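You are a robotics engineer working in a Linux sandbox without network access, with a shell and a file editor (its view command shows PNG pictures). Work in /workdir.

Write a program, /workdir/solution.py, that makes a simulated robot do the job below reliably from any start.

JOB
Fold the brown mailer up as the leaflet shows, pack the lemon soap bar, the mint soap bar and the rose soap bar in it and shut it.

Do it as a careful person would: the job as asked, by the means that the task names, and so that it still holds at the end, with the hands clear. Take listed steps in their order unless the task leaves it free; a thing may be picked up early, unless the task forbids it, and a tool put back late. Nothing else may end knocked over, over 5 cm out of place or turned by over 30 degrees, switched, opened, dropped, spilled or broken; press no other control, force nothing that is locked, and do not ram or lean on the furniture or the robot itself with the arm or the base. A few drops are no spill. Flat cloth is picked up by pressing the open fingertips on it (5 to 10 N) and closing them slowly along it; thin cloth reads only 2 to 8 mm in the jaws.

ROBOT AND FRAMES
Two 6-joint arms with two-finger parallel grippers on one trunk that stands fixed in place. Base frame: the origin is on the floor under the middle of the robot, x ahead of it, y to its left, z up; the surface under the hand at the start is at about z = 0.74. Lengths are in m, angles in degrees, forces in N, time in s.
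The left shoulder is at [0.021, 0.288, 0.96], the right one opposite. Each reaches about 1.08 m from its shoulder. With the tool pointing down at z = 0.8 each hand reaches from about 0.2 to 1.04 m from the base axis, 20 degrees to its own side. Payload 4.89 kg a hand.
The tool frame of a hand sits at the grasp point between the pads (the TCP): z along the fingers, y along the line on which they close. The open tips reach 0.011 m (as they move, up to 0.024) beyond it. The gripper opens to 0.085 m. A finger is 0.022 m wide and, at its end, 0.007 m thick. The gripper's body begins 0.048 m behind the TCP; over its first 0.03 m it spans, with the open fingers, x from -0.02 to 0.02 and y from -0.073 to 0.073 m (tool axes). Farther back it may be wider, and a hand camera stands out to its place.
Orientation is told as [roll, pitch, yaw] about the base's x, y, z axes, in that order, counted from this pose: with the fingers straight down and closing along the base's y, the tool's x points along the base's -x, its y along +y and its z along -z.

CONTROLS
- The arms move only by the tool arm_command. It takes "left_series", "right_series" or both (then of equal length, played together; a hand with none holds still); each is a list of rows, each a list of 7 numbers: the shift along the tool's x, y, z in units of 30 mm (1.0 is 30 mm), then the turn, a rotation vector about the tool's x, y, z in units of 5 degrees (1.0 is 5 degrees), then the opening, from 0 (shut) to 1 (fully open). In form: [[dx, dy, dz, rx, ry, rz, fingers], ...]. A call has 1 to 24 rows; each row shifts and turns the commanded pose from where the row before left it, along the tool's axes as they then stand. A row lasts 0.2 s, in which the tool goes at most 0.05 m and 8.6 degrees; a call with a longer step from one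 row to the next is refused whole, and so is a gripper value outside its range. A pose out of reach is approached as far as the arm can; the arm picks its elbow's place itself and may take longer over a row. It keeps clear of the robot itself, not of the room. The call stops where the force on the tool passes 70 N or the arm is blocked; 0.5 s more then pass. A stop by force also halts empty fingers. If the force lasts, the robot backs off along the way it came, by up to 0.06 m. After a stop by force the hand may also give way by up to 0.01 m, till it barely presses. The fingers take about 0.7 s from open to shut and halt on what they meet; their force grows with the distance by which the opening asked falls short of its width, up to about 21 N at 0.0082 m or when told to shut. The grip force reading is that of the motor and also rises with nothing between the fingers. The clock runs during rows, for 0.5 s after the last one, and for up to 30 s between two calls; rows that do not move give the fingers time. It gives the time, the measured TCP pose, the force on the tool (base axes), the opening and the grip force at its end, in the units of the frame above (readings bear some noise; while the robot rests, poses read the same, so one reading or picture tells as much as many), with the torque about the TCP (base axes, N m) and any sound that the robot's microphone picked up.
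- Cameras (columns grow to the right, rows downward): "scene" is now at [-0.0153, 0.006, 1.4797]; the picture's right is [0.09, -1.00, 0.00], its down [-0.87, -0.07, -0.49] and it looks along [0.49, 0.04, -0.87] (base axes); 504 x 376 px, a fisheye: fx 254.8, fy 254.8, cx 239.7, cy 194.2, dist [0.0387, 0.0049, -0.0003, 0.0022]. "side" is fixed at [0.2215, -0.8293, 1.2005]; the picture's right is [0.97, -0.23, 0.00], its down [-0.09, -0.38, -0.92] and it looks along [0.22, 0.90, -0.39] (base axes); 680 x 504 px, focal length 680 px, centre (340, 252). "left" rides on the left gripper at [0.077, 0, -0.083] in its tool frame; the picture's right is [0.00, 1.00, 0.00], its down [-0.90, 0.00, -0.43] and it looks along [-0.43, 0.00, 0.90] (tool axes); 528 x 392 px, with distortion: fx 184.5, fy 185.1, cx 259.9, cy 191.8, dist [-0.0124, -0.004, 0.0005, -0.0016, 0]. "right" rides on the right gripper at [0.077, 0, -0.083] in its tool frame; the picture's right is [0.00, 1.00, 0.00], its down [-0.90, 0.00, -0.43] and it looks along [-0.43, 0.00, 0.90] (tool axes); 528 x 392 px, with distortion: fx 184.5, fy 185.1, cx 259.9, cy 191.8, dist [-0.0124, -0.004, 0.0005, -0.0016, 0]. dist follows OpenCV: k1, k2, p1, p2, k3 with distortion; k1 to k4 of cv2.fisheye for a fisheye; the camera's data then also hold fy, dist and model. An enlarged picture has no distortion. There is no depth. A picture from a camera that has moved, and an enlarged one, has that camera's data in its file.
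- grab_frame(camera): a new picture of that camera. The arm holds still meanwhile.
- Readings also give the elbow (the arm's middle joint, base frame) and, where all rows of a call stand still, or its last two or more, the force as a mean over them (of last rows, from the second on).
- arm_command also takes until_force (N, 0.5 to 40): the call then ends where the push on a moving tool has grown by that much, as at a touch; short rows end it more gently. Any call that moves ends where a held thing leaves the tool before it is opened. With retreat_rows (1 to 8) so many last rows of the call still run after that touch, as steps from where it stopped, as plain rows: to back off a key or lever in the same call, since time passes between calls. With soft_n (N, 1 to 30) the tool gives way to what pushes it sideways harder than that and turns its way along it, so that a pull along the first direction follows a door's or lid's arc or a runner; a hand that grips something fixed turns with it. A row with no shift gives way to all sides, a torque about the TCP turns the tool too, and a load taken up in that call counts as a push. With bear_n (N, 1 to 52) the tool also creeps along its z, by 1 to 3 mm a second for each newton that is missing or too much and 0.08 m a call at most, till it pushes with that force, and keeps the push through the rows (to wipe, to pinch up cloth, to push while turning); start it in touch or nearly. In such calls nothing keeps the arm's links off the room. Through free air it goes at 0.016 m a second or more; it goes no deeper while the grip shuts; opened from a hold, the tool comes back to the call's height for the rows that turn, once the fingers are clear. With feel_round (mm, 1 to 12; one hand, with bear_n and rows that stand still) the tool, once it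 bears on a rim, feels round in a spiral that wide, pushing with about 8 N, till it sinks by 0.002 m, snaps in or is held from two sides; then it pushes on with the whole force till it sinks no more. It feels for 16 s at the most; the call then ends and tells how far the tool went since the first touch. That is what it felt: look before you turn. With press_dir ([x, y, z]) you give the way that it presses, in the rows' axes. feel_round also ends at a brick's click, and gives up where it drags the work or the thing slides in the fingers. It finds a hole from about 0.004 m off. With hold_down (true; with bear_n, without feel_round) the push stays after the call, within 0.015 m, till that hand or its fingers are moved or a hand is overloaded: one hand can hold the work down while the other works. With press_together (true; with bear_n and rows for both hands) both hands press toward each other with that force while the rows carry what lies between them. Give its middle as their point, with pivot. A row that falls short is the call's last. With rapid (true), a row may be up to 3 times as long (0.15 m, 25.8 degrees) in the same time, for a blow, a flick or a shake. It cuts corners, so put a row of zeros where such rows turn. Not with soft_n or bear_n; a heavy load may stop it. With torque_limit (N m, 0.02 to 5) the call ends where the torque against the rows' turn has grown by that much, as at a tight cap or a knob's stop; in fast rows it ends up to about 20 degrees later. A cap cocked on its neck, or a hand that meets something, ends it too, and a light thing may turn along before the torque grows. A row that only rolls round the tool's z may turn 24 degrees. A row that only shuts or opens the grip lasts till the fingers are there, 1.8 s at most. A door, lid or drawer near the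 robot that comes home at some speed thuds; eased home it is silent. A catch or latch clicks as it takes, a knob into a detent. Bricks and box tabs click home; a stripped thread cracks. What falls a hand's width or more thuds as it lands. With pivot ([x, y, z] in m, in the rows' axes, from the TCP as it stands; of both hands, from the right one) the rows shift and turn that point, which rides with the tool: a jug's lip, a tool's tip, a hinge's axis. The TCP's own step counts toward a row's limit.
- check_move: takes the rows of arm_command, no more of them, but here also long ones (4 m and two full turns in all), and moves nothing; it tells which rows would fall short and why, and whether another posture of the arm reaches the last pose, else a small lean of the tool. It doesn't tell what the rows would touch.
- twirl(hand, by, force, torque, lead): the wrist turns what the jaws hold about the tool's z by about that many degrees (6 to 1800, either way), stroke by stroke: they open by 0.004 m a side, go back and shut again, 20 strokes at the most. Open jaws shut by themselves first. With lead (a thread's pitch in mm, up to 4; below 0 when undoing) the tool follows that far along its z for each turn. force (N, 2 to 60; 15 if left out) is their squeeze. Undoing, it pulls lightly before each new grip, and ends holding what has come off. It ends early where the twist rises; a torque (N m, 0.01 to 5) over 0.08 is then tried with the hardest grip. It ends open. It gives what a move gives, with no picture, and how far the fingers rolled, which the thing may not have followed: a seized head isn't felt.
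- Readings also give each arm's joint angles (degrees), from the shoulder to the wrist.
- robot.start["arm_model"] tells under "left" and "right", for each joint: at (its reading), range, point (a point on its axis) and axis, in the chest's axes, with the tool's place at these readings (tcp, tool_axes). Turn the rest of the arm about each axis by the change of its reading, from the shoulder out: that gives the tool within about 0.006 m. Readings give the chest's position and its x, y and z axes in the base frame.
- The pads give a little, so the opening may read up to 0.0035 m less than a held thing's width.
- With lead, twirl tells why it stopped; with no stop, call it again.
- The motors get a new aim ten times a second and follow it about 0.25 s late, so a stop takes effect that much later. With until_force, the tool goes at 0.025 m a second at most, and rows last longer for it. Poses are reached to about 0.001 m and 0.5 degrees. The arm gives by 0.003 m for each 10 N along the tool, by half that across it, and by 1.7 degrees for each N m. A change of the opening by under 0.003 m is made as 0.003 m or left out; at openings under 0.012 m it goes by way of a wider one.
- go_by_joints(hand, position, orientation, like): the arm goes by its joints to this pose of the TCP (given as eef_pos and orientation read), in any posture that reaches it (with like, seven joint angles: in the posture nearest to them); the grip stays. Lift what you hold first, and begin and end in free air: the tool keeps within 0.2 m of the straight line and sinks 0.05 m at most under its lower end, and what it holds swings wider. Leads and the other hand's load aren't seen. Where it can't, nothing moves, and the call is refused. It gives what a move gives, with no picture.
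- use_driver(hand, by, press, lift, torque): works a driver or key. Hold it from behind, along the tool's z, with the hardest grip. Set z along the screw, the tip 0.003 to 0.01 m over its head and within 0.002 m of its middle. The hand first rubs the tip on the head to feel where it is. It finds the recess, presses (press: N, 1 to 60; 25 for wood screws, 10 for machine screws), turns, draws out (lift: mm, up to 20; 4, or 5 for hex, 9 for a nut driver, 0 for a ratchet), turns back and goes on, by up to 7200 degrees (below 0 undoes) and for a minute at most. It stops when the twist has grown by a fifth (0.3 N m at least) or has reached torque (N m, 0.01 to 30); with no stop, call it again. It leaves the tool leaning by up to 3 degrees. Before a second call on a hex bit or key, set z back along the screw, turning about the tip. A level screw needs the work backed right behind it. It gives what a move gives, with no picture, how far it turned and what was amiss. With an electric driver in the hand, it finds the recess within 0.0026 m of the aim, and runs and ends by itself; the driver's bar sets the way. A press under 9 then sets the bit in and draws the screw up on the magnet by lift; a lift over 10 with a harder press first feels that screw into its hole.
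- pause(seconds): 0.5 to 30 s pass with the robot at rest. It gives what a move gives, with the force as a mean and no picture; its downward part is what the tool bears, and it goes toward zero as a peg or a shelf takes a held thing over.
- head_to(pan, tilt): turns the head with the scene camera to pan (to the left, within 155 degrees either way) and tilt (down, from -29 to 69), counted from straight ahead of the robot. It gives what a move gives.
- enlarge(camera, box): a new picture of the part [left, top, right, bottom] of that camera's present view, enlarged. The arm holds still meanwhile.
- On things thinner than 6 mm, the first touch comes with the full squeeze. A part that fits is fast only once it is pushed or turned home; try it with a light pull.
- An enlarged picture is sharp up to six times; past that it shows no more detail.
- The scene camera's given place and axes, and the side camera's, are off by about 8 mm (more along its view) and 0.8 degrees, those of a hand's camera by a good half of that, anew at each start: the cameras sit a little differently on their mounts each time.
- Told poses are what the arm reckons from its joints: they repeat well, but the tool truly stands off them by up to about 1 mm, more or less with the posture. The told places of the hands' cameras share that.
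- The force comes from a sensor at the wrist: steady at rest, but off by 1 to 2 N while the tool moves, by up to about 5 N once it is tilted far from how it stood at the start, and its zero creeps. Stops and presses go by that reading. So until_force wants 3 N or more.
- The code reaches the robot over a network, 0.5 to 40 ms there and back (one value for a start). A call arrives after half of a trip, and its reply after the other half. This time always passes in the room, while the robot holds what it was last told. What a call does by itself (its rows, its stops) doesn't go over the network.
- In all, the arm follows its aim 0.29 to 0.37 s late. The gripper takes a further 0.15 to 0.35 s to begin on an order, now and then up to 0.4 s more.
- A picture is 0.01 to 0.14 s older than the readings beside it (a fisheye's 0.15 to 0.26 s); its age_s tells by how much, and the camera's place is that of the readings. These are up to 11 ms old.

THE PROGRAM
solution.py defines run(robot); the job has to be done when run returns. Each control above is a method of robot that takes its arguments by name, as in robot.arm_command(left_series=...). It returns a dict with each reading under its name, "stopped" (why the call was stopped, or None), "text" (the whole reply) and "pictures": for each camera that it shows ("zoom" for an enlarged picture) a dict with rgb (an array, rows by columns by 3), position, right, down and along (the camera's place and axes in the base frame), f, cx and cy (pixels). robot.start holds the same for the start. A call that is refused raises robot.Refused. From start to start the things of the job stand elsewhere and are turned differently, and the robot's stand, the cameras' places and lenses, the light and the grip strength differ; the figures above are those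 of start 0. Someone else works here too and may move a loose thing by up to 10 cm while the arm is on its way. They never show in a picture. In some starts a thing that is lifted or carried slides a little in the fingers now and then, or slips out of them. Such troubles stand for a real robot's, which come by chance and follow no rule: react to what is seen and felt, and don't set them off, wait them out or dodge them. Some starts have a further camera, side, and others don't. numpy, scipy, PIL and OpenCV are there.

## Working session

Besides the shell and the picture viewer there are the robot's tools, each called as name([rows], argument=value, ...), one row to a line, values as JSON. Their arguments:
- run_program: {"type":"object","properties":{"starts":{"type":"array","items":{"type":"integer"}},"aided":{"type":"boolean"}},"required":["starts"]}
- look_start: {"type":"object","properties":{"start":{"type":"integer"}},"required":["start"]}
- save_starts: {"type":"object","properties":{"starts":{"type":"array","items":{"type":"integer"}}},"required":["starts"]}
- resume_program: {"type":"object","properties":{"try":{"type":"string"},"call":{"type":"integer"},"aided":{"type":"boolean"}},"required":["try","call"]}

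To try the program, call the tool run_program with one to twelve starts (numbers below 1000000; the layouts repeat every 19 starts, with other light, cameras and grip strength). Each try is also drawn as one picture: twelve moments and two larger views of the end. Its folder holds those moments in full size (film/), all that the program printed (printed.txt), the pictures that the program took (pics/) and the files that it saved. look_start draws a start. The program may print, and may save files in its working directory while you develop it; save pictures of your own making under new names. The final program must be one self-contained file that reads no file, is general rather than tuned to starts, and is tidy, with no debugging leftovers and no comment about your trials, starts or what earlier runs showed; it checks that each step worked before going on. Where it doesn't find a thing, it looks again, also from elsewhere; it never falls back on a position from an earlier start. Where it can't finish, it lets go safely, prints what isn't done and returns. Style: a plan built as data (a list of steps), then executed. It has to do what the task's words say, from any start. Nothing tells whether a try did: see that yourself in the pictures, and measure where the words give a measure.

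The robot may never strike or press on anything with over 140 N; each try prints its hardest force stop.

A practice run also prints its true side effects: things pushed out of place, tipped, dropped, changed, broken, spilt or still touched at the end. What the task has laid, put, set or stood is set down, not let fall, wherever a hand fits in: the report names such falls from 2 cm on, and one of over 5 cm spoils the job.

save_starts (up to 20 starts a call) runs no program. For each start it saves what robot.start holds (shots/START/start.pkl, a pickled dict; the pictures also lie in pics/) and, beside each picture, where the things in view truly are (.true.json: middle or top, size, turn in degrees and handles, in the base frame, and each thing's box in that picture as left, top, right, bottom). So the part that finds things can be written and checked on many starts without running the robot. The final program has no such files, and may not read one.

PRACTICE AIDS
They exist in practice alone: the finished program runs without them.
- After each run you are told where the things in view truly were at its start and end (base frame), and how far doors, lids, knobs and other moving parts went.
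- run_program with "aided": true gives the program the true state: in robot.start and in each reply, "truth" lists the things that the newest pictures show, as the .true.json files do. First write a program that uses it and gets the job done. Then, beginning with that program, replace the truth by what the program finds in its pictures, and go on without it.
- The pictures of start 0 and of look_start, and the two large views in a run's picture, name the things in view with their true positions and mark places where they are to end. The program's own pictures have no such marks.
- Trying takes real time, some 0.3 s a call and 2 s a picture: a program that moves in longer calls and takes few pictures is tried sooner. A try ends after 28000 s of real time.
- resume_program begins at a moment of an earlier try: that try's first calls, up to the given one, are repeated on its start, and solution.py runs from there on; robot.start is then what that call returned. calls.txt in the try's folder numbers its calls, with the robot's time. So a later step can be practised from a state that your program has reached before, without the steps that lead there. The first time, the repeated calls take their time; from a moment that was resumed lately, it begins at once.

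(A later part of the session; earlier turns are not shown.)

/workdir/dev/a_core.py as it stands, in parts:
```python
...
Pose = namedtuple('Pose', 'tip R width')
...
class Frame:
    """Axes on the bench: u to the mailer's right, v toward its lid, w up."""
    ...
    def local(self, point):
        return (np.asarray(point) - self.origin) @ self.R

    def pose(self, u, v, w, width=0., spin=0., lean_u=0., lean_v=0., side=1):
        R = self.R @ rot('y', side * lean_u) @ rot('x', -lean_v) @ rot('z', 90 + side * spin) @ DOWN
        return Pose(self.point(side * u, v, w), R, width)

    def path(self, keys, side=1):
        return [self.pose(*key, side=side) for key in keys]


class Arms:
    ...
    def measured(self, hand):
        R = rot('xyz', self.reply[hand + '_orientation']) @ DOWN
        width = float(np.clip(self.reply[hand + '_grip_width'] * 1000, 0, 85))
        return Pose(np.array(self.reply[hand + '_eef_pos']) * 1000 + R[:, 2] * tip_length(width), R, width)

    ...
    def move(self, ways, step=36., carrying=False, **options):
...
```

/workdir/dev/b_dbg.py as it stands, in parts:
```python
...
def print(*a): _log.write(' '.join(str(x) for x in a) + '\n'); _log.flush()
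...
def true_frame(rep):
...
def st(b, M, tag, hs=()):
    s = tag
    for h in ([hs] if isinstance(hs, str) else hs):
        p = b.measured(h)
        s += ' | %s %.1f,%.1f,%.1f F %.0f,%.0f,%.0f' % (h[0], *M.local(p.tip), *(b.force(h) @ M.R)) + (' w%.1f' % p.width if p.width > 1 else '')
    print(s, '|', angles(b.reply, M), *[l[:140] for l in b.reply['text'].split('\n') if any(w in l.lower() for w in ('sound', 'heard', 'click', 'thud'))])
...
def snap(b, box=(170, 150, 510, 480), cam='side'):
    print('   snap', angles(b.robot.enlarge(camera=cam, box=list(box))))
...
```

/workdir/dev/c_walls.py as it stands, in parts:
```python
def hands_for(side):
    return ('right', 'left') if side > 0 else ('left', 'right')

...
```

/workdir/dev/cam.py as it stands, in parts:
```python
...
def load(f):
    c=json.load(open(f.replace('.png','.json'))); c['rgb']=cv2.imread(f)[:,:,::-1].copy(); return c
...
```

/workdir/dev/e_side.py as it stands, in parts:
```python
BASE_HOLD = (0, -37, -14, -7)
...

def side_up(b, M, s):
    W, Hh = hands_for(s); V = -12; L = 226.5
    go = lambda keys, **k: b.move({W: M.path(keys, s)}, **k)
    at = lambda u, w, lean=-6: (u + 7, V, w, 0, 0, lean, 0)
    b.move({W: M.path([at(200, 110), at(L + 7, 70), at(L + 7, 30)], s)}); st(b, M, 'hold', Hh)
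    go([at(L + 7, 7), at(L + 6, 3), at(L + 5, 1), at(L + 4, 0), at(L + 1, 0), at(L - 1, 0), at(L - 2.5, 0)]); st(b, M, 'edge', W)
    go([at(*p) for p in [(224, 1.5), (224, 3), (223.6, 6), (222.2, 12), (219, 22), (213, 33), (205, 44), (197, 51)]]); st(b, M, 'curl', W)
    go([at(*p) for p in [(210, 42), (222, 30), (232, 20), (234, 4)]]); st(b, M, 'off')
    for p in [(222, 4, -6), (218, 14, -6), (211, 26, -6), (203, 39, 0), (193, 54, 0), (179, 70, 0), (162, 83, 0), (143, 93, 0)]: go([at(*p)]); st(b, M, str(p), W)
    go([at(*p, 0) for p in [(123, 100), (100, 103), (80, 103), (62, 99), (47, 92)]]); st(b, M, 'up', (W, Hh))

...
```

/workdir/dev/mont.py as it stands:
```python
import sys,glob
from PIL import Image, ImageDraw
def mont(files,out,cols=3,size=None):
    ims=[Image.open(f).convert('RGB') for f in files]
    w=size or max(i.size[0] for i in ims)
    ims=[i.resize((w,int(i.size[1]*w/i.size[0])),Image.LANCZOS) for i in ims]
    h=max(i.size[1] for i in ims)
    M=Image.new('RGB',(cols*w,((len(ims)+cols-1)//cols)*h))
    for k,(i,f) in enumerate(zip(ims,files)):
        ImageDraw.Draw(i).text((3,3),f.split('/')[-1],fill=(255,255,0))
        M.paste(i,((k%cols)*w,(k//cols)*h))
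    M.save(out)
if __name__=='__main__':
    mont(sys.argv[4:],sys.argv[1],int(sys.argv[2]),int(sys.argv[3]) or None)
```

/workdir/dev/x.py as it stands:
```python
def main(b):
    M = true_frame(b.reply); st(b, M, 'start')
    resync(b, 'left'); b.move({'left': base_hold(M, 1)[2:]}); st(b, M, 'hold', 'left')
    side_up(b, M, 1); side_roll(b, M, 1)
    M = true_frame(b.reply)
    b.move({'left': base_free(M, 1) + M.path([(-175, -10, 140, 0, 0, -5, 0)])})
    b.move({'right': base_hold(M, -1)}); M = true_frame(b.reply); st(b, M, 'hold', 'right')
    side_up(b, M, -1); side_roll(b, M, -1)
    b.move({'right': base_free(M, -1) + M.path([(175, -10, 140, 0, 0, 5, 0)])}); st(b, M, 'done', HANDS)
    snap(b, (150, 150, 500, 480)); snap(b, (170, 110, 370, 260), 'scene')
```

```bash
cd /workdir; dev/l; dev/m
```

```text
runs/042_start0
start | BW=88 FW=89 LBE=93 LFE=91 M0.0,0.0/0.0 RBE=94 RFE=90
hold | l -21.0,1.3,5.1 F -3,-4,22 | 
hold | l -21.1,1.4,5.1 F -3,-4,23 | 
edge | r 232.6,-12.1,0.9 F 5,1,0 | 
curl | r 205.3,-12.6,53.7 F 7,-1,6 | RIW=43 RWT=11
off | RIW=17 RWT=0
(222, 4, -6) | r 234.3,-12.3,5.6 F 19,1,5 | M-3.8,0.3/-0.2 RIW=19
(218, 14, -6) | r 229.4,-12.6,16.6 F 15,0,7 | RIW=29
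(211, 26, -6) | r 221.2,-12.5,28.8 F 12,-0,9 | RIW=39 RWT=4
(203, 39, 0) | r 210.3,-12.1,39.5 F 1,0,0 | ROW=3 RWT=10
(193, 54, 0) | r 200.2,-12.3,55.1 F 2,-0,1 | RIW=41 ROW=10 RWT=12
(179, 70, 0) | r 186.0,-11.8,71.1 F 1,-0,-0 | RIW=45 ROW=16 RWT=14
(162, 83, 0) | r 169.0,-12.1,83.8 F 2,1,-0 | RIW=53 ROW=21
(143, 93, 0) | r 149.9,-12.1,93.5 F 0,0,-0 | RIW=22 RWT=-2
up | r 53.7,-12.0,92.6 F 1,0,0 | l -22.5,1.9,5.0 F -7,-3,22 | 
astride | r 75.4,11.6,48.4 F 2,-1,-1 w45.3 | ROW=3
in | r 89.3,17.5,20.5 F 2,-1,-2 w12.9 | RBE=91
press | r 89.9,17.7,8.9 F 2,-2,-0 w12.9 | ROW=2
pinch | r 87.6,17.4,8.9 F -2,-1,2 w3.7 | RBE=88 RFE=88
home | r 88.0,17.3,8.4 F -0,-2,19 w3.7 | 
free | r 110.0,-12.0,131.0 F 1,0,-1 w20.7 | 
hold | r 21.6,0.5,5.3 F 4,-3,24 | M0.0,0.0/0.0 ROW=3
hold | r 21.6,0.5,5.3 F 3,-3,24 | 
edge | l -233.0,-12.7,0.3 F -5,-0,1 | 
curl | l -205.8,-12.8,53.6 F -6,-3,5 | LIW=43 LWT=12
off | LIW=17 LWT=-0
(222, 4, -6) | l -234.4,-12.6,5.6 F -18,0,4 | LIW=18 M4.3,0.4/-0.1
(218, 14, -6) | l -229.9,-12.6,16.7 F -16,-1,7 | LIW=28
(211, 26, -6) | l -221.6,-12.7,29.5 F -13,-1,8 | LIW=40 LWT=2
(203, 39, 0) | l -210.1,-12.4,40.5 F -2,-0,-0 | LOW=3 LWT=11
(193, 54, 0) | l -200.9,-12.6,54.8 F -2,-1,-1 | LIW=41 LOW=9 LWT=12
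(179, 70, 0) | l -185.8,-12.8,71.0 F -2,-0,-0 | LIW=45 LOW=17 LWT=14
(162, 83, 0) | l -169.2,-12.5,84.2 F -2,-1,-0 | LIW=46 LOW=26
(143, 93, 0) | l -150.4,-12.7,94.1 F -3,0,0 | LIW=48 LOW=36
up | l -54.2,-12.1,92.6 F -1,-0,2 | r 22.9,0.5,5.1 F 7,-3,24 | LIW=54 LOW=87
astride | l -75.3,11.1,49.9 F 2,-1,2 w46.0 | LIW=118 LOW=84 LWT=10
in | l -88.1,17.7,22.1 F 6,2,4 w14.0 | LBE=90 LIW=124 LOW=90 LWT=54
press | l -88.3,17.2,11.8 F 6,1,10 w13.6 | LIW=121 LWT=58
pinch | l -87.5,17.2,11.6 F 9,0,8 w9.2 | LIW=119 LWT=60 M2.8,1.3/0.0
home | l -87.9,17.4,10.4 F 6,0,22 w9.2 | LFE=90 LIW=112 LWT=68
free | l -110.3,-12.1,130.8 F 0,-0,-0 w21.6 | LBE=89 LIW=70 LWT=35
done | l -110.4,-11.9,130.4 F 0,-0,-1 w21.6 | r 175.5,-9.8,140.9 F 0,0,-0 | LOW=51 M1.6,1.1/0.6
   snap 
   snap 
ALL BW=88 FW=89 LBE=89 LFE=90 LIW=70 LOW=51 LWT=35 RBE=88 RFE=88 RIW=22 ROW=3 RWT=-2
END 268.3
97 268.3 s enlarge
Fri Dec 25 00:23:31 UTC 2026
```

```bash
cd /workdir; python3 - <<'E'
s=open('dev/e_side.py').read()
i=s.index('def side_up')
s=s[:i]+'''def side_up(b, M, s, slow=False):
    W, Hh = hands_for(s); V = -12; L = 226.5
    go = lambda keys, **k: b.move({W: M.path(keys, s)}, **k)
    at = lambda u, w, lean=-6: (u + 7, V, w, 0, 0, lean, 0)
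    b.move({W: M.path([at(200, 110), at(L + 7, 70), at(L + 7, 30)], s)}); st(b, M, 'hold', Hh)
    go([at(L + 7, 7), at(L + 6, 3), at(L + 5, 1), at(L + 4, 0), at(L + 1, 0), at(L - 1, 0), at(L - 2.5, 0)]); st(b, M, 'edge', W)
    go([at(*p) for p in [(224, 1.5), (224, 3), (223.6, 6), (222.2, 12), (219, 22), (213, 33), (205, 44), (197, 52), (187, 59)]]); st(b, M, 'curl', W)
    go([at(*p) for p in [(202, 48), (215, 38), (228, 28), (236, 20)]] + [at(236, 4, 8)]); st(b, M, 'off')
    way = [at(*p, 8) for p in [(223, 5), (217, 12), (210, 21), (200, 33), (187, 48), (172, 63), (154, 76)]] + [at(*p, 4) for p in [(133, 86), (110, 92)]] + [at(*p, 0) for p in [(88, 95), (66, 96), (47, 92)]]
    if slow:
        for k in way: go([k]); st(b, M, str(k[0] - 7), W)
    else: go(way)
    st(b, M, 'up', (W, Hh))

def side_roll(b, M, s):
    W, Hh = hands_for(s)
    go = lambda keys, **k: b.move({W: M.path(keys, s)}, **k)
    ast = lambda ui, uo, w, t=1: ((ui + uo) / 2, -12 + 33 * t, w, uo - ui, 0, 0, -36 * t)
    go([ast(*p) for p in [(54, 75, 92, 0), (54, 95, 92, 0), (54, 112, 92, 0), (54, 112, 92, 0), (49, 110, 78, .2), (48, 108, 66, .4), (50, 104, 56, .6), (53, 98, 48, .8)]], step=10); st(b, M, 'astride', W)
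    go([ast(*p) for p in [(62, 97, 39), (72, 97, 32), (78, 97, 27), (82, 97, 25)]], step=10); st(b, M, 'in', W)
    b.move({Hh: M.path([(-21, 1, 12, *BASE_HOLD)] * 3, s), W: M.path([ast(82, 97, 25)] * 2 + [ast(86.2, 93.2, 24)] * 3, s)}); st(b, M, 'pinch', W)
    for w in (12, 8, 4, 0, -4):
        go([ast(86.2, 93.2, w)] * 2, step=3); st(b, M, 'home %d' % w, W)
        if 'click' in b.reply['text']: break
    go([ast(86.2, 93.2, w - 4)] * 2, step=3); st(b, M, 'more', W)
    go([ast(86.2, 93.2, 14)] + [ast(79, 100, 16)] * 3 + [ast(79, 100, 50, .6), ast(79, 100, 90, 0), ast(100, 120, 130, 0)]); st(b, M, 'free', W)
'''
open('dev/e_side.py','w').write(s)
E
sed -i 's/side_up(b, M, 1); side_roll/side_up(b, M, 1, True); side_roll/' dev/x.py; dev/mk
```

```text
(no output)
```

resume_program(try="038_start0", call=52, aided=true)

```text
start 0: the program ran to its end; ended at 272 s after 43 calls; force stops 0; side effects: none; picture: runs/043_start0/film.png
truly, at the start (base frame, m): brown mailer middle [0.353, -0.044, 0.741], turned -96.0 degrees; lemon soap bar middle [0.58, 0.125, 0.748], turned -33.0 degrees; brown mailer inside top [0.357, -0.044, 0.743], turned -96.0 degrees; mint soap bar middle [0.478, -0.254, 0.748], turned 62.0 degrees; rose soap bar middle [0.59, -0.301, 0.748], turned -170.0 degrees; filter housing middle [0.565, -0.503, 0.789], turned -90.0 degrees; blue button middle [0.52, 0.23, 0.747], turned -90.0 degrees; red ringed valve middle [0.45, 0.23, 0.774], turned -90.0 degrees; brown mailer left lid wing middle [0.528, 0.044, 0.741], turned to 0.0 degrees (shut 90.0, open 0.0); filter housing middle [0.475, -0.503, 0.789], turned -90.0 degrees; brown mailer left back ear middle [0.446, 0.06, 0.741], turned to 0.0 degrees (shut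 90.0, open 0.0); red button middle [0.52, 0.288, 0.747], turned -90.0 degrees; blue ringed valve middle [0.45, 0.288, 0.774], turned -90.0 degrees; brown mailer left inner wall middle [0.373, 0.149, 0.741], turned to -0.0 degrees (shut 90.0, open 0.0); brown mailer left wall top middle [0.37, 0.115, 0.741], turned to -0.0 degrees (shut 90.0, open 0.0); brown mailer left outer wall middle [0.366, 0.081, 0.741], turned to -0.0 degrees (shut 90.0, open 0.0)
truly, at the end (base frame, m): brown mailer middle [0.355, -0.046, 0.741], turned -96.0 degrees; lemon soap bar middle [0.58, 0.125, 0.748], turned -33.0 degrees; brown mailer inside top [0.359, -0.046, 0.743], turned -96.0 degrees; mint soap bar middle [0.478, -0.254, 0.748], turned 62.0 degrees; rose soap bar middle [0.59, -0.301, 0.748], turned -170.0 degrees; brown mailer left lid wing middle [0.418, 0.053, 0.854], turned to 0.3 degrees (shut 90.0, open 0.0); brown mailer left wall top middle [0.364, 0.044, 0.804], turned to 90.8 degrees (shut 90.0, open 0.0); brown mailer right lid wing middle [0.397, -0.156, 0.854], turned to 0.3 degrees (shut 90.0, open 0.0); brown mailer left outer wall middle [0.365, 0.047, 0.773], turned to 89.6 degrees (shut 90.0, open 0.0); brown mailer left inner wall middle [0.364, 0.04, 0.774], turned to 88.5 degrees (shut 90.0, open 0.0); brown mailer left front ear middle [0.335, 0.047, 0.772], turned to 89.4 degrees (shut 90.0, open 0.0); brown mailer left back ear middle [0.393, 0.041, 0.772], turned to 89.4 degrees (shut 90.0, open 0.0); brown mailer right wall top middle [0.346, -0.136, 0.805], turned to 89.4 degrees (shut 90.0, open 0.0); brown mailer lid middle [0.408, -0.051, 0.854], turned to 0.3 degrees (shut 90.0, open 0.0); brown mailer tuck flap middle [0.409, -0.051, 0.932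], turned to -0.9 degrees (shut 90.0, open 0.0); brown mailer right outer wall middle [0.346, -0.139, 0.773], turned to 89.6 degrees (shut 90.0, open 0.0)
truly, parts that move: brown mailer left lid wing turns from 90 (shut) to 0 (open) degrees: 0 at the start, 0 to 0.3 on the way, 0.3 at the end; brown mailer left back ear turns from 90 (shut) to 0 (open) degrees: 0 at the start, 0 to 92.8 on the way, 89.4 at the end; brown mailer left inner wall turns from 90 (shut) to 0 (open) degrees: -0 at the start, -0 to 127.8 on the way, 88.5 at the end; brown mailer left wall top turns from 90 (shut) to 0 (open) degrees: -0 at the start, -0 to 91.9 on the way, 90.8 at the end; brown mailer left outer wall turns from 90 (shut) to 0 (open) degrees: -0 at the start, -0.1 to 90.5 on the way, 89.6 at the end; brown mailer front wall turns from 90 (shut) to 0 (open) degrees: 89.2 at the start, 89.1 to 89.3 on the way, 89.3 at the end; brown mailer back wall turns from 90 (shut) to 0 (open) degrees: 87.9 at the start, 87.5 to 89.3 on the way, 89.3 at the end; brown mailer left front ear turns from 90 (shut) to 0 (open) degrees: 90.7 at the start, 89.4 to 90.7 on the way, 89.4 at the end
```

```bash
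cd /workdir; dev/l; dev/m
```

```text
runs/043_start0
start | BW=88 FW=89 LBE=93 LFE=91 M0.0,0.0/0.0 RBE=94 RFE=90
hold | l -20.3,1.0,5.0 F -3,-4,22 | 
hold | l -20.3,1.1,5.0 F -3,-4,23 | 
edge | r 232.5,-11.8,0.8 F 6,2,1 | 
curl | r 195.0,-12.3,60.6 F 4,-2,3 | RIW=53 RWT=12
off | RIW=23 RWT=1
223 | r 231.4,-12.2,6.5 F 5,1,1 | RIW=24
217 | r 224.5,-12.6,13.1 F 2,-0,1 | RIW=33 RWT=4
210 | r 216.8,-12.3,21.9 F 2,1,1 | RIW=39 RWT=6
200 | r 207.5,-12.3,33.8 F 1,1,-0 | RIW=45 ROW=3 RWT=9
187 | r 194.0,-12.3,49.5 F 1,-0,-0 | RIW=50 ROW=9 RWT=11
172 | r 179.2,-12.3,63.8 F 1,1,-1 | RIW=52 ROW=17 RWT=13
154 | r 161.7,-12.5,76.8 F 2,0,0 | RIW=54 ROW=28
133 | r 140.3,-12.1,86.7 F 2,-1,0 | RIW=59 ROW=39
110 | r 116.7,-12.1,92.9 F 2,0,-0 | ROW=53
88 | r 95.4,-12.2,95.9 F 2,1,1 | ROW=67 RWT=12
66 | r 73.2,-12.5,96.6 F 0,0,1 | RIW=51 ROW=83 RWT=9
47 | r 54.5,-12.3,92.5 F 2,-0,1 | RIW=54 ROW=90 RWT=10
up | r 54.5,-12.3,92.5 F 2,-0,1 | l -20.2,1.4,5.0 F -3,-3,22 | 
astride | r 75.8,13.8,48.8 F 3,-2,0 w45.3 | RIW=118 ROW=86 RWT=9
   ( stopped in row 5 (right hand): the held thing left the tool; )
in | r 88.4,20.8,25.6 F 0,-1,0 w15.6 | M1.5,0.6/0.2 RBE=90 RIW=126 ROW=90 RWT=45
pinch | r 89.7,21.6,24.1 F 4,-2,0 w11.3 | M1.2,0.4/0.9 RIW=123 RWT=54
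home 12 | r 90.0,21.1,16.7 F 7,-0,14 w9.2 | M0.7,1.0/0.4 RIW=118 RWT=61
home 8 | r 90.2,20.8,14.0 F 5,0,19 w9.7 | RIW=99 RWT=81 heard: click
more | r 89.9,20.4,13.2 F 3,0,27 w9.9 | M0.3,0.3/0.8/t1/z743 RIW=90 ROW=90 RWT=91
free | r 109.3,-12.3,130.2 F 0,0,0 w21.2 | M1.2,0.8/0.8 RWT=90
hold | r 20.3,1.2,5.2 F 4,-4,27 | M0.0,0.0/0.0
hold | r 20.3,1.2,5.2 F 4,-4,27 | 
edge | l -233.3,-12.3,0.4 F -8,0,4 | 
curl | l -195.1,-12.3,60.0 F -4,-0,5 | LIW=56 LWT=10
off | LIW=24 LWT=1
up | l -54.0,-13.5,91.9 F -2,-0,0 | r 20.3,1.4,5.2 F 3,-4,26 | LIW=53 LWT=12
astride | l -76.0,13.9,47.5 F 0,0,1 w45.3 | LIW=119 LOW=86 LWT=9
in | l -88.6,20.3,25.3 F 6,2,3 w16.1 | LBE=90 LIW=128 LOW=90 LWT=43 M-1.1,0.6/0.2
pinch | l -90.4,21.0,23.4 F -0,3,1 w11.5 | LIW=124 LWT=53 M-1.4,-1.0/-1.0
home 12 | l -90.8,20.7,16.4 F -4,2,16 w9.2 | LFE=90 LIW=117 LWT=62 M-0.9,0.0/-0.2
home 8 | l -90.2,20.5,14.3 F -4,2,21 w9.7 | BW=89 LIW=99 LWT=82 M-0.0,-0.9/-0.8 heard: click
more | l -90.2,20.0,12.9 F -2,3,29 w9.7 | LIW=88 LOW=90 LWT=92 M-0.0,-0.9/-0.8/t1
free | l -110.7,-13.2,129.2 F -0,-0,-1 w21.2 | LWT=91 M0.1,-0.6/-0.9
done | l -110.4,-13.2,129.0 F -0,-0,-1 w21.2 | r 174.7,-9.9,139.6 F -0,1,-1 | 
   snap 
   snap 
ALL BW=89 FW=89 LBE=90 LFE=90 LIW=88 LOW=90 LWT=91 RBE=90 RFE=90 RIW=90 ROW=90 RWT=90
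END 272.1
95 272.1 s enlarge
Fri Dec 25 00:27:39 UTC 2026
```

View /workdir/pics/m.png

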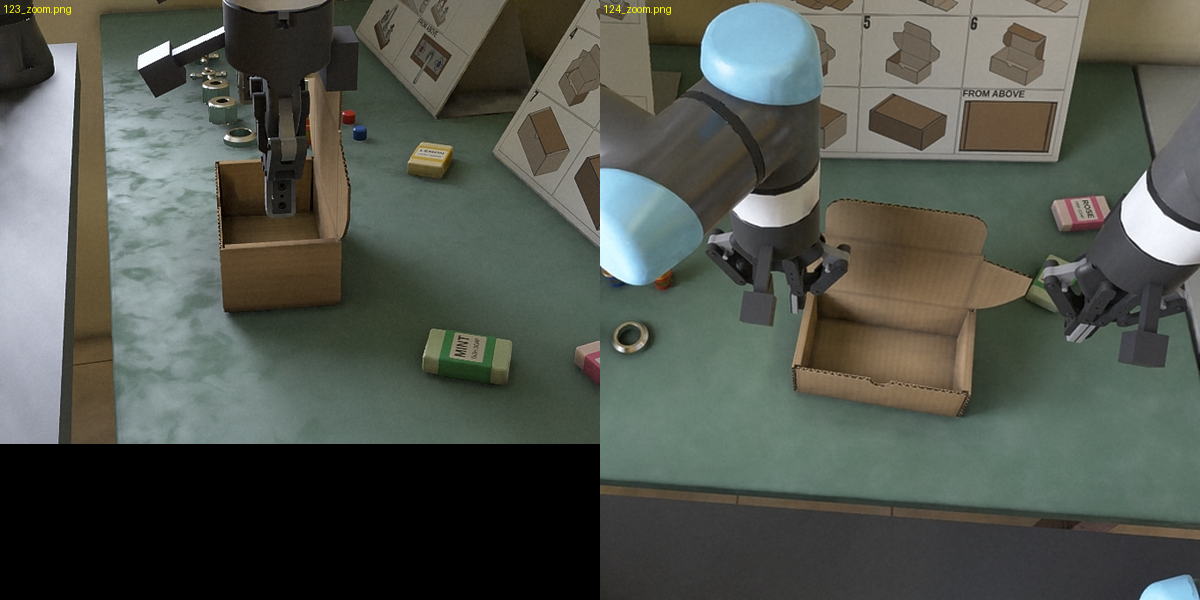

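```bash
cd /workdir; cat dev/geo.py; cat dev/lay.py | head -30; python3 - <<'E'
import json
d=json.load(open('shots/0/pics/000_scene.true.json')) if __import__('os').path.exists('shots/0/pics/000_scene.true.json') else None
for t in (d if isinstance(d,list) else d.get('things',d)):
    if 'soap' in t['name'] or 'inside' in t['name']: print(t)
E
```

```text
"""offline clearance model, mailer frame in mm"""
import numpy as np, cv2
from scipy.spatial.transform import Rotation as Rot
from scipy.spatial import cKDTree
R0 = np.diag([-1., 1., -1.])
def Rax(ax, d): return Rot.from_rotvec(np.array(ax, float) * np.radians(d)).as_matrix()
Rx = lambda d: Rax([1,0,0], d); Ry = lambda d: Rax([0,1,0], d); Rz = lambda d: Rax([0,0,1], d)
def ori(spin=0, lu=0, lv=0): return Ry(lu) @ Rx(-lv) @ Rz(90 + spin) @ R0
def cs(a): return np.cos(np.radians(a)), np.sin(np.radians(a))
def tiplen(w): return 24 - 56.9 + np.sqrt(57.15 ** 2 - (w / 2 - 5.4) ** 2)
def fill(poly, d=2.):
    poly = np.array(poly, np.float32); lo, hi = poly.min(0), poly.max(0)
    P = [(x, y) for x in np.arange(lo[0], hi[0], d) for y in np.arange(lo[1], hi[1], d) if cv2.pointPolygonTest(poly, (float(x), float(y)), False) > 0]
    return np.array(P + list(rim(poly, d)))
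def rim(poly, d=2.):
    poly = np.array(poly, float); P = []
    for a, b in zip(poly, np.roll(poly, -1, 0)): P += list(np.linspace(a, b, int(np.linalg.norm(b - a) / d) + 2))
    return np.array(P)
def prism(poly, x0, x1, d=3.):
    f, r = fill(poly, d), rim(poly, d)
    return np.vstack([np.c_[np.full(len(f), x), f] for x in (x0, x1)] + [np.c_[np.full(len(r), x), r] for x in np.linspace(x0, x1, int((x1 - x0) / d) + 2)])
_c = {}
def gripper(w):
    """parts: points (x, y, h above the tips)"""
    w = round(w)
    if w in _c: return _c[w]
    a = w / 2; t = tiplen(w); k = w / 85; parts = {}
    for n, s in (('+', 1), ('-', -1)):
        S = lambda p: [(s * y, h) for y, h in p]
        parts['pad' + n] = prism(S([(a, 0), (a + 7, 0), (a + 7, 7), (a + 12.5, 8), (a + 13, 38), (a, 38)]), -11, 11, 2.)
        ky, kh = 62 + 8 * k, t + 68 + 14 * k
        parts['link' + n] = np.vstack([prism(S([(a + 2, 38), (a + 13, 38), (a + 27, 46), (ky, kh), (ky - 4, kh + 10), (30, t + 88), (30, t + 74), (ky - 14, kh), (a + 14, 55), (a + 2, 55)]), -13, 13),
                                       prism(S([(a + 1, 42), (a + 12, 42), (19, t + 74), (7, t + 74)]), -20, 20)])
    parts['palm'] = prism([(-42, t + 66), (-20, t + 56), (20, t + 56), (42, t + 66), (42, t + 91), (-42, t + 91)], -20, 20, 4.)
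    parts['body'] = np.array([(r * np.cos(q), r * np.sin(q), t + h) for h in range(88, 300, 5) for r in ([38] if h < 200 else [45]) for q in np.arange(0, 6.28, .12)])
    parts['block'] = prism([(-18, t + 76), (18, t + 76), (18, t + 123), (-18, t + 123)], -56, -36, 4.)
    parts['cam'] = prism([(-24, t + 78), (24, t + 78), (24, t + 115), (-24, t + 115)], 38, 102, 4.)
    _c[w] = parts; return parts
def place(tip, R, w): return {n: np.array(tip) + (P * [1, 1, -1]) @ R.T for n, P in gripper(w).items()}
WING = [(0, 1.6), (10.4, 4), (26.4, 12.8), (42.4, 27.6), (53.6, 43.6), (53.6, 72.8), (0, 93.6)]
def _def():
    D = {'base': (None, None, None, [(-93, -51.7), (93, -51.7), (93, 51.7), (-93, 51.7)])}
    D['FW'] = ('base', (0, -51.7), (0, -1), [(-91.5, -51.7), (91.5, -51.7), (91.5, -114.5), (-91.5, -114.5)])
    D['BW'] = ('base', (0, 51.7), (0, 1), [(-91.5, 51.7), (91.5, 51.7), (91.5, 114.5), (-91.5, 114.5)])
    D['L'] = ('BW', (0, 114.5), (0, 1), [(-83.5, 114.5), (83.5, 114.5), (83.5, 214.2), (-83.5, 214.2)])
    D['TF'] = ('L', (0, 214.2), (0, 1), [(-78.5, 214.2), (78.5, 214.2), (78.5, 255), (72, 267), (60, 272.5), (-60, 272.5), (-72, 267), (-78.5, 255)])
    for n, s in (('R', 1), ('L', -1)):
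        for m, t, par in (('B', 1, 'BW'), ('F', -1, 'FW')):
            D[n + m + 'E'] = (par, (s * 90, 0), (s, 0), [(s * u, t * v) for u, v in [(90, 55), (139, 55), (139, 98), (115, 112), (90, 112.5)]])
        D[n + 'LW'] = ('L', (s * 82.3, 0), (s, 0), [(s * (82.3 + a), 114.5 + r) for a, r in WING])
        D[n + 'OW'] = ('base', (s * 93, 0), (s, 0), [(s * 93, -53.5), (s * 156.3, -53.5), (s * 156.3, 53.5), (s * 93, 53.5)])
        D[n + 'WT'] = (n + 'OW', (s * 156.3, 0), (s, 0), [(s * 156.3, -50), (s * 163.1, -50), (s * 163.1, 50), (s * 156.3, 50)])
        D[n + 'IW'] = (n + 'WT', (s * 163.1, 0), (s, 0), [(s * u, v) for u, v in [(163.1, -49), (226, -46.5), (226, -9.5), (229.5, -9.5), (229.5, 9.5), (226, 9.5), (226, 46.5), (163.1, 49)]])
    return D
DEF = _def(); PTS = {n: np.c_[fill(d[3]), np.full(len(fill(d[3])), 1.35)] for n, d in DEF.items()}
def xf(n, A):
    par, h, d, _ = DEF[n]
    if par is None: return np.eye(3), np.zeros(3)
    Rp, tp = xf(par, A); h = np.array([*h, 1.35]); R = Rax(np.cross([*d, 0], [0, 0, 1]), A.get(n, 0))
    return Rp @ R, Rp @ (h - R @ h) + tp
def card(A): return {n: PTS[n] @ xf(n, A)[0].T + xf(n, A)[1] for n in DEF}
def clear(tip, R, w, A, skip=(), extra=None, show=8):
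    C = card(A); C.update(extra or {}); Gp = place(tip, R, w); out = []
    for n, P in C.items():
        T = cKDTree(P); best = min((T.query(Q, distance_upper_bound=40)[0].min() - 1.35, g) for g, Q in Gp.items() if n not in skip and (n, g[:3]) not in skip) if n not in skip else (99, '')
        if best[0] < show: out.append((best[0], n, best[1]))
    low = min((Q[:, 2].min(), g) for g, Q in Gp.items() if g[:3] != 'pad')
    wc = np.array(tip) - R[:, 2] * (242 + tiplen(w))
    return ' '.join('%s/%s:%.0f' % (n, g, d) for d, n, g in sorted(out)) + ' | low %.0f wc(%.0f,%.0f) k=%.0f' % (low[0], wc[0], wc[1], abs(wc[0]) - .87 * wc[1])
def two(a, b):
    A, B = place(*a), place(*b); T = {n: cKDTree(P) for n, P in B.items()}
    return min((round(T[m].query(P)[0].min()), n, m) for n, P in A.items() for m in B)
import json, glob, numpy as np
def things(k):
    T = {}
    for f in glob.glob('shots/%d/pics/*.true.json' % k):
        d = json.load(open(f))
        for t in (d if isinstance(d, list) else d.get('things', d.get('truth'))): T[(t['name'], tuple(np.round(t.get('centre', t.get('top', [0,0,0])), 2)))] = t
    return list(T.values())
if __name__ == '__main__':
  for k in range(19):
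    T = things(k); m = [t for t in T if t['name'] == 'brown mailer'][0]; o = np.array(m['centre'][:2]); a = np.radians(m['yaw']); R = np.array([[np.cos(a), -np.sin(a)], [np.sin(a), np.cos(a)]])
    s = '%2d (%.2f,%.2f,%d)' % (k, *o, m['yaw'])
    for t in sorted(T, key=lambda t: t['name']):
        if 'soap bar' in t['name'] and 'goal' not in t['name']:
            p = R.T @ (np.array(t['centre'][:2]) - o) * 1000; s += ' %s(%d,%d)' % (t['name'][0], *p)
    ob = [(R.T @ (np.array(t['centre'][:2]) - o) * 1000, t['name']) for t in T if 'valve' in t['name'] or 'housing' in t['name']]
    for w in ('valve', 'housing'):
        c = [p for p, n in ob if w in n]
        if c: p = min(c, key=lambda p: np.hypot(p[0], p[1])); s += ' %s(%d,%d)' % (w[0].upper(), *p)
    d = lambda u, v, sg: np.linalg.norm(o + R @ np.array([u, v]) / 1000 - [.06, -sg * .42])
    s += ' d(232,-30) L%.2f R%.2f' % (d(-232, -30, -1), d(232, -30, 1))
    print(s)
{'name': 'lemon soap bar', 'centre': [0.58, 0.125, 0.748], 'size': [0.042, 0.068, 0.017], 'yaw': -33.0, 'tilt': 0, 'foot_top_z': [0.74, 0.757], 'box': [214, 140, 235, 157]}
{'name': 'brown mailer inside', 'top': [0.357, -0.044, 0.743], 'size': [0.142, 0.076], 'yaw': -96.0}
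{'name': 'mint soap bar', 'centre': [0.478, -0.254, 0.748], 'size': [0.042, 0.068, 0.017], 'yaw': 62.0, 'tilt': 0, 'foot_top_z': [0.74, 0.757], 'box': [320, 168, 338, 188]}
{'name': 'rose soap bar', 'centre': [0.59, -0.301, 0.748], 'size': [0.042, 0.068, 0.017], 'yaw': -170.0, 'tilt': 0, 'foot_top_z': [0.74, 0.757], 'box': [327, 148, 348, 160]}
```

```bash
cd /workdir; cat > dev/f_pack.py <<'E'
def true_soap(rep, name):
    for t in rep['truth']:
        if t['name'] == name + ' soap bar': return t

def pack(b, M, t, slot):
    x, y = t['centre'][0] * 1000, t['centre'][1] * 1000
    s = 1 if M.local([x, y, 740])[0] > 0 else -1
    W, Hh = hands_for(s)
    S = Frame(x, y, 740, (t['yaw'] + 180) % 180 - 180)
    at = lambda w, width: S.pose(0, 0, w, width, 0, 0, -10)
    p = b.aim[W]
    b.move({W: [Pose(np.r_[p.tip[:2], 1000], p.R, 70), at(260, 70), at(60, 70), at(20, 70), at(8, 70)]}); st(b, M, 'at soap', W)
    b.move({W: [at(8, 55), at(8, 44)] + [Pose(at(8, 42).tip, at(8, 42).R, 34)] * 4}); st(b, M, 'grip', W); print('   grasp', b.reply[W + '_grasp_force'])
    u = 26 * slot
    put = lambda u, w, width: M.pose(u, 4, w, width, 0, 0, -10)
    b.move({W: [at(40, 34), at(260, 34), M.pose(u, -10, 260, 34, 0, 0, -10), put(u, 90, 34), put(u, 30, 34), put(u, 18, 34), put(u, 13, 34), put(u, 10.5, 34)]}, carrying=True); st(b, M, 'placed', W)
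    b.move({W: [put(u, 11, 47)] * 4 + [put(u, 34, 47)]}); st(b, M, 'open', W)
    if slot:
        b.move({W: [put(u - 16 * slot, 34, 25), put(-10 * slot, 34, 0), put(-10 * slot, 34, 0), put(-10 * slot, 12.5, 0)] + [put(slot * x, 12.5, 0) for x in (-2, 6, 14, 21, 26)] + [put(20 * slot, 14, 0), put(20 * slot, 40, 0)]}); st(b, M, 'pushed', W)
    b.move({W: [put(10 * s, 110, 30), M.pose(200 * s, -30, 200, 60, 0, 0, 0)]})
    for q in b.reply['truth']:
        if 'soap bar' in q['name']: print('   ', q['name'], M.local(np.array(q['centre']) * 1000), round((q['yaw'] - M.yaw + 90) % 180 - 90))
E
cat > dev/x.py <<'E'
def main(b):
    M = true_frame(b.reply); st(b, M, 'start')
    b.move({h: [M.pose(200 * s, -30, 200, 60, 0, 0, 0)] for h, s in (('left', -1), ('right', 1))})
    T = {n: true_soap(b.reply, n) or true_soap(b.robot.start, n) for n in ('lemon', 'mint', 'rose')}
    for n, slot in (('lemon', -1), ('mint', 1), ('rose', 0)): pack(b, M, T[n], slot)
    snap(b, (170, 110, 370, 260), 'scene')
E
dev/mk
```

```text
(no output)
```

resume_program(try="043_start0", call=93, aided=true)

```text
start 0: the program ran to its end; ended at 333 s after 22 calls; force stops 0; side effects: none; picture: runs/044_start0/film.png
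truly, at the start (base frame, m): brown mailer middle [0.353, -0.044, 0.741], turned -96.0 degrees; lemon soap bar middle [0.58, 0.125, 0.748], turned -33.0 degrees; brown mailer inside top [0.357, -0.044, 0.743], turned -96.0 degrees; mint soap bar middle [0.478, -0.254, 0.748], turned 62.0 degrees; rose soap bar middle [0.59, -0.301, 0.748], turned -170.0 degrees; filter housing middle [0.565, -0.503, 0.789], turned -90.0 degrees; blue button middle [0.52, 0.23, 0.747], turned -90.0 degrees; red ringed valve middle [0.45, 0.23, 0.774], turned -90.0 degrees; brown mailer left lid wing middle [0.528, 0.044, 0.741], turned to 0.0 degrees (shut 90.0, open 0.0); filter housing middle [0.475, -0.503, 0.789], turned -90.0 degrees; brown mailer left back ear middle [0.446, 0.06, 0.741], turned to 0.0 degrees (shut 90.0, open 0.0); red button middle [0.52, 0.288, 0.747], turned -90.0 degrees; blue ringed valve middle [0.45, 0.288, 0.774], turned -90.0 degrees; brown mailer left inner wall middle [0.373, 0.149, 0.741], turned to -0.0 degrees (shut 90.0, open 0.0); brown mailer left wall top middle [0.37, 0.115, 0.741], turned to -0.0 degrees (shut 90.0, open 0.0); brown mailer left outer wall middle [0.366, 0.081, 0.741], turned to -0.0 degrees (shut 90.0, open 0.0)
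truly, at the end (base frame, m): brown mailer middle [0.355, -0.046, 0.741], turned -96.0 degrees; lemon soap bar middle [0.367, 0.011, 0.751], turned -100.0 degrees; brown mailer inside top [0.359, -0.046, 0.743], turned -96.0 degrees; mint soap bar middle [0.474, -0.266, 0.748], turned 70.0 degrees; rose soap bar middle [0.359, -0.047, 0.751], turned -96.0 degrees; brown mailer left lid wing middle [0.418, 0.053, 0.854], turned to 0.3 degrees (shut 90.0, open 0.0); brown mailer right lid wing middle [0.397, -0.156, 0.854], turned to 0.3 degrees (shut 90.0, open 0.0); brown mailer right wall top middle [0.346, -0.136, 0.805], turned to 89.4 degrees (shut 90.0, open 0.0); brown mailer left wall top middle [0.364, 0.044, 0.804], turned to 90.8 degrees (shut 90.0, open 0.0); brown mailer right outer wall middle [0.346, -0.139, 0.773], turned to 89.6 degrees (shut 90.0, open 0.0); brown mailer left outer wall middle [0.365, 0.047, 0.773], turned to 89.6 degrees (shut 90.0, open 0.0); brown mailer right front ear middle [0.317, -0.133, 0.772], turned to 89.4 degrees (shut 90.0, open 0.0); brown mailer left front ear middle [0.335, 0.047, 0.772], turned to 89.4 degrees (shut 90.0, open 0.0); brown mailer tuck flap middle [0.409, -0.051, 0.932], turned to -0.9 degrees (shut 90.0, open 0.0); brown mailer right inner wall middle [0.347, -0.132, 0.774], turned to 89.9 degrees (shut 90.0, open 0.0); brown mailer left inner wall middle [0.364, 0.04, 0.774], turned to 88.5 degrees (shut 90.0, open 0.0)
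truly, parts that move: brown mailer left lid wing turns from 90 (shut) to 0 (open) degrees: 0 at the start, 0 to 0.3 on the way, 0.3 at the end; brown mailer left back ear turns from 90 (shut) to 0 (open) degrees: 0 at the start, 0 to 92.8 on the way, 89.4 at the end; brown mailer left inner wall turns from 90 (shut) to 0 (open) degrees: -0 at the start, -0 to 127.8 on the way, 88.5 at the end; brown mailer left wall top turns from 90 (shut) to 0 (open) degrees: -0 at the start, -0 to 91.9 on the way, 90.8 at the end; brown mailer left outer wall turns from 90 (shut) to 0 (open) degrees: -0 at the start, -0.1 to 90.5 on the way, 89.6 at the end; brown mailer front wall turns from 90 (shut) to 0 (open) degrees: 89.2 at the start, 89.1 to 89.4 on the way, 89.4 at the end; brown mailer back wall turns from 90 (shut) to 0 (open) degrees: 87.9 at the start, 87.5 to 89.3 on the way, 89.3 at the end; brown mailer left front ear turns from 90 (shut) to 0 (open) degrees: 90.7 at the start, 89.4 to 90.7 on the way, 89.4 at the end
```

```bash
cd /workdir; dev/l; dev/m
```

```text
runs/044_start0
start | LBE=89 LFE=89 LIW=88 LOW=90 LWT=91 M0.0,0.0/0.0 ROW=90 RWT=89
at soap | l -193.1,206.3,8.8 F 1,1,1 w70.4 | RFE=89 RIW=90
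grip | l -192.9,206.1,10.3 F 0,-1,-1 w42.1 | 
   grasp 18.3
placed | l -25.9,4.1,12.9 F 0,1,-0 w42.1 | BW=89 FW=89 RBE=89
open | l -26.1,4.1,34.6 F 0,1,-1 w47.1 | 
pushed | l -20.1,4.1,41.4 F -0,0,-1 | 
    lemon soap bar [-55.9   6.   11. ] -4
    mint soap bar [194.5 143.2   8. ] -22
    rose soap bar [229.8 259.4   8. ] -74
at soap | r 196.4,142.6,17.0 F 6,-2,20 w75.9 | 
grip | r 194.3,143.1,9.8 F 2,0,5 w39.1 | 
   grasp 1.1
placed | r 26.3,4.0,10.9 F 1,0,-1 w34.5 | 
open | r 26.5,4.2,34.5 F 1,-0,-1 w47.1 | 
pushed | r 20.6,4.0,40.5 F 1,-0,-1 | 
    lemon soap bar [-55.9   6.   11. ] -4
    mint soap bar [206.8 140.4   8. ] -14
    rose soap bar [229.8 259.4   8. ] -74
at soap | r 229.8,260.2,8.3 F -0,1,0 w70.4 | 
grip | r 229.7,259.6,9.3 F 0,1,-1 w42.1 | 
   grasp 18.4
placed | r -0.1,4.6,12.7 F -0,1,-1 w42.1 | 
open | r 0.6,4.5,35.5 F 1,0,-1 w47.1 | 
    lemon soap bar [-57.9   5.8  11. ] -4
    mint soap bar [206.8 140.4   8. ] -14
    rose soap bar [ 0.6  3.7 11. ] 0
   snap 
ALL BW=89 FW=89 LBE=89 LFE=89 LIW=88 LOW=90 LWT=91 RBE=89 RFE=89 RIW=90 ROW=90 RWT=89
END 333.0
115 333.0 s enlarge
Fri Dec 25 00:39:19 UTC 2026
```

```bash
cd /workdir; ls runs/044_start0/film; sed -n '100,108p' runs/044_start0/calls.txt | cut -c1-200; python3 dev/mont.py pics/m.png 2 640 runs/044_start0/film/0[5-6]*.png runs/044_start0/pics/*zoom.png
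```

```text
00_196s.png
01_207s.png
02_219s.png
03_231s.png
04_245s.png
05_258s.png
06_258s.png
07_272s.png
08_287s.png
09_306s.png
10_328s.png
11_333s.png
100 292.2 s arm_command
101 294.5 s arm_command
102 298.3 s arm_command
103 300.7 s arm_command
104 306.1 s arm_command
105 306.9 s arm_command
106 308.6 s arm_command
107 311.6 s arm_command
108 314.7 s arm_command
```

View /workdir/pics/m.png

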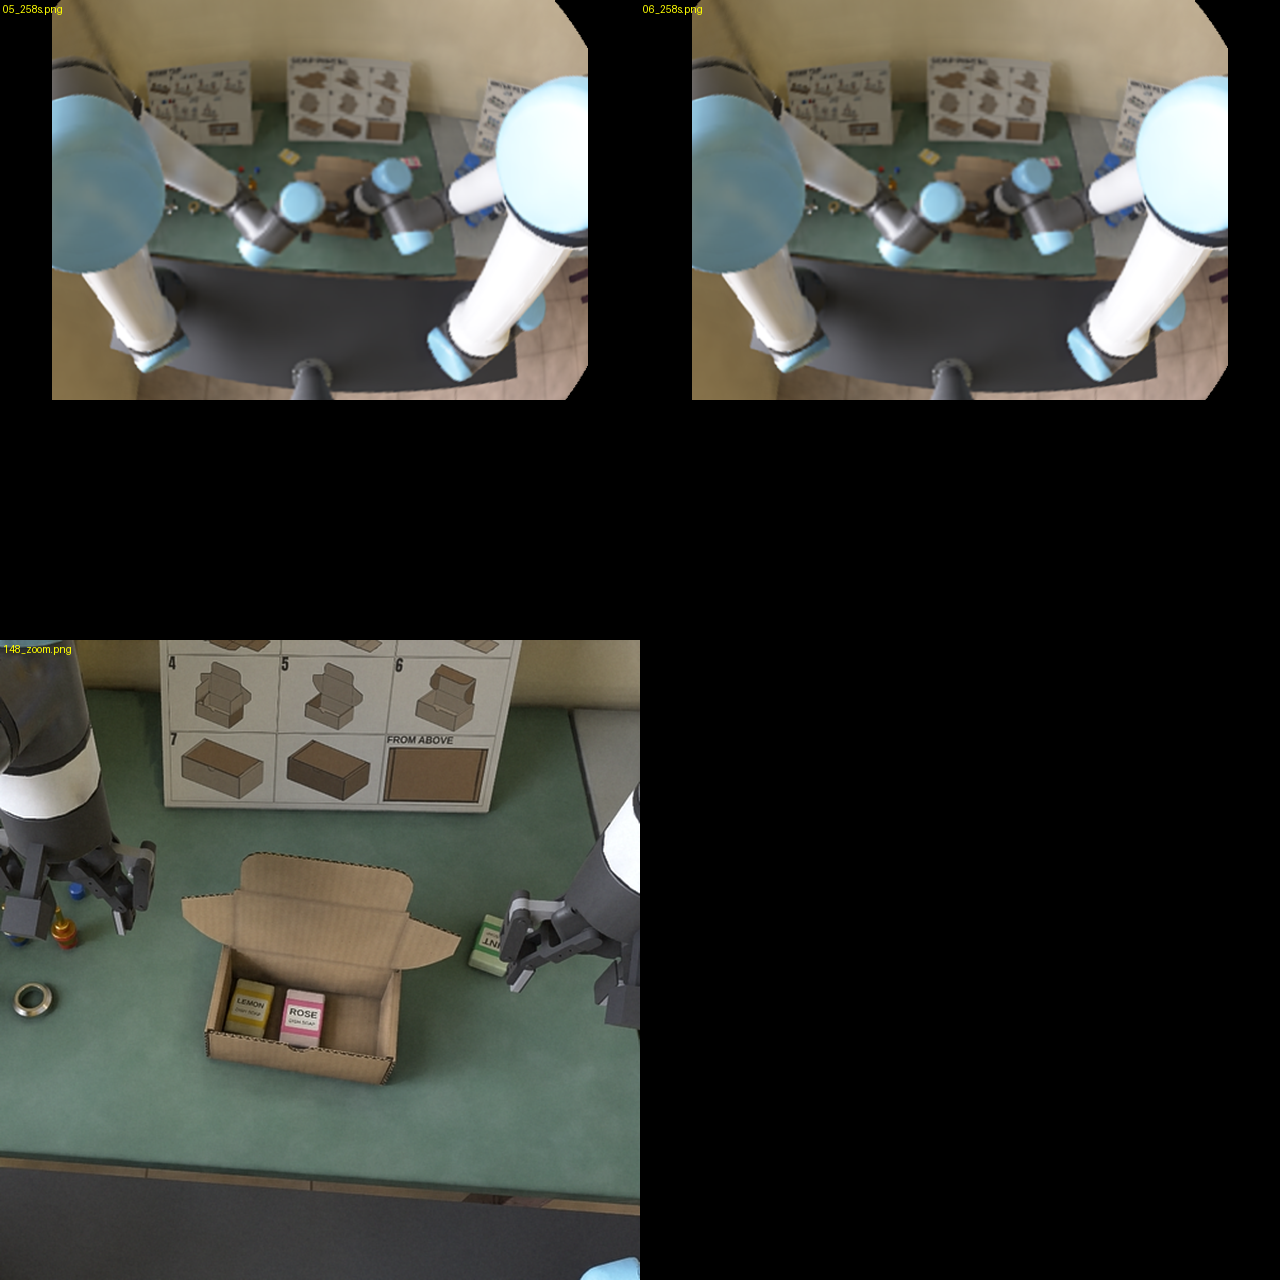

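```bash
cd /workdir; cat > dev/x.py <<'E'
def main(b):
    M = true_frame(b.reply); W = 'right'
    S = Frame(478, -254, 740, -118); at = lambda w, width: S.pose(0, 0, w, width, 0, 0, -10)
    p = b.aim[W]
    for way in ([Pose(np.r_[p.tip[:2], 1000], p.R, 70)], [at(260, 70)], [at(180, 70)], [at(120, 70)], [at(60, 70)], [at(30, 70)]):
        b.move({W: way}); t = true_soap(b.reply, 'mint'); print(b.measured(W).tip, b.reply[W + '_orientation'], t and (t['centre'], t['yaw']))
    b.robot.grab_frame(camera='right')
E
dev/mk
```

```text
(no output)
```

resume_program(try="044_start0", call=103, aided=true)

```text
start 0: the program ran to its end; ended at 308 s after 7 calls; force stops 0; side effects: none; picture: runs/045_start0/film.png
truly, at the start (base frame, m): brown mailer middle [0.353, -0.044, 0.741], turned -96.0 degrees; lemon soap bar middle [0.58, 0.125, 0.748], turned -33.0 degrees; brown mailer inside top [0.357, -0.044, 0.743], turned -96.0 degrees; mint soap bar middle [0.478, -0.254, 0.748], turned 62.0 degrees; rose soap bar middle [0.59, -0.301, 0.748], turned -170.0 degrees; filter housing middle [0.565, -0.503, 0.789], turned -90.0 degrees; blue button middle [0.52, 0.23, 0.747], turned -90.0 degrees; red ringed valve middle [0.45, 0.23, 0.774], turned -90.0 degrees; brown mailer left lid wing middle [0.528, 0.044, 0.741], turned to 0.0 degrees (shut 90.0, open 0.0); filter housing middle [0.475, -0.503, 0.789], turned -90.0 degrees; brown mailer left back ear middle [0.446, 0.06, 0.741], turned to 0.0 degrees (shut 90.0, open 0.0); red button middle [0.52, 0.288, 0.747], turned -90.0 degrees; blue ringed valve middle [0.45, 0.288, 0.774], turned -90.0 degrees; brown mailer left inner wall middle [0.373, 0.149, 0.741], turned to -0.0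 degrees (shut 90.0, open 0.0); brown mailer left wall top middle [0.37, 0.115, 0.741], turned to -0.0 degrees (shut 90.0, open 0.0); brown mailer left outer wall middle [0.366, 0.081, 0.741], turned to -0.0 degrees (shut 90.0, open 0.0)
truly, at the end (base frame, m): brown mailer middle [0.355, -0.046, 0.741], turned -96.0 degrees; lemon soap bar middle [0.367, 0.009, 0.751], turned -100.0 degrees; brown mailer inside top [0.359, -0.046, 0.743], turned -96.0 degrees; mint soap bar middle [0.474, -0.266, 0.748], turned 70.0 degrees; rose soap bar middle [0.59, -0.301, 0.748], turned -170.0 degrees; brown mailer right lid wing middle [0.397, -0.156, 0.854], turned to 0.3 degrees (shut 90.0, open 0.0); brown mailer left lid wing middle [0.418, 0.053, 0.854], turned to 0.3 degrees (shut 90.0, open 0.0); brown mailer right outer wall middle [0.346, -0.139, 0.773], turned to 89.6 degrees (shut 90.0, open 0.0); brown mailer right wall top middle [0.346, -0.136, 0.805], turned to 89.4 degrees (shut 90.0, open 0.0); brown mailer right inner wall middle [0.347, -0.132, 0.774], turned to 89.9 degrees (shut 90.0, open 0.0); brown mailer left wall top middle [0.364, 0.044, 0.804], turned to 90.8 degrees (shut 90.0, open 0.0); brown mailer back wall middle [0.407, -0.051, 0.773], turned to 89.3 degrees (shut 90.0, open 0.0); brown mailer left outer wall middle [0.365, 0.047, 0.773], turned to 89.6 degrees (shut 90.0, open 0.0); brown mailer left front ear middle [0.335, 0.047, 0.772], turned to 89.4 degrees (shut 90.0, open 0.0); brown mailer tuck flap middle [0.409, -0.051, 0.932], turned to -0.9 degrees (shut 90.0, open 0.0); brown mailer left inner wall middle [0.364, 0.04, 0.774], turned to 88.5 degrees (shut 90.0, open 0.0)
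truly, parts that move: brown mailer left lid wing turns from 90 (shut) to 0 (open) degrees: 0 at the start, 0 to 0.3 on the way, 0.3 at the end; brown mailer left back ear turns from 90 (shut) to 0 (open) degrees: 0 at the start, 0 to 89.4 on the way, 89.4 at the end; brown mailer left inner wall turns from 90 (shut) to 0 (open) degrees: -0 at the start, -0 to 88.5 on the way, 88.5 at the end; brown mailer left wall top turns from 90 (shut) to 0 (open) degrees: -0 at the start, -0 to 90.8 on the way, 90.8 at the end; brown mailer left outer wall turns from 90 (shut) to 0 (open) degrees: -0 at the start, -0 to 89.6 on the way, 89.6 at the end; brown mailer right lid wing turns from 90 (shut) to 0 (open) degrees: 0.3 at the start, 0.3 to 0.3 on the way, 0.3 at the end; brown mailer left front ear turns from 90 (shut) to 0 (open) degrees: 89.4 at the start, 89.4 to 89.4 on the way, 89.4 at the end; brown mailer right wall top turns from 90 (shut) to 0 (open) degrees: 89.4 at the start, 89.4 to 89.4 on the way, 89.4 at the end
```

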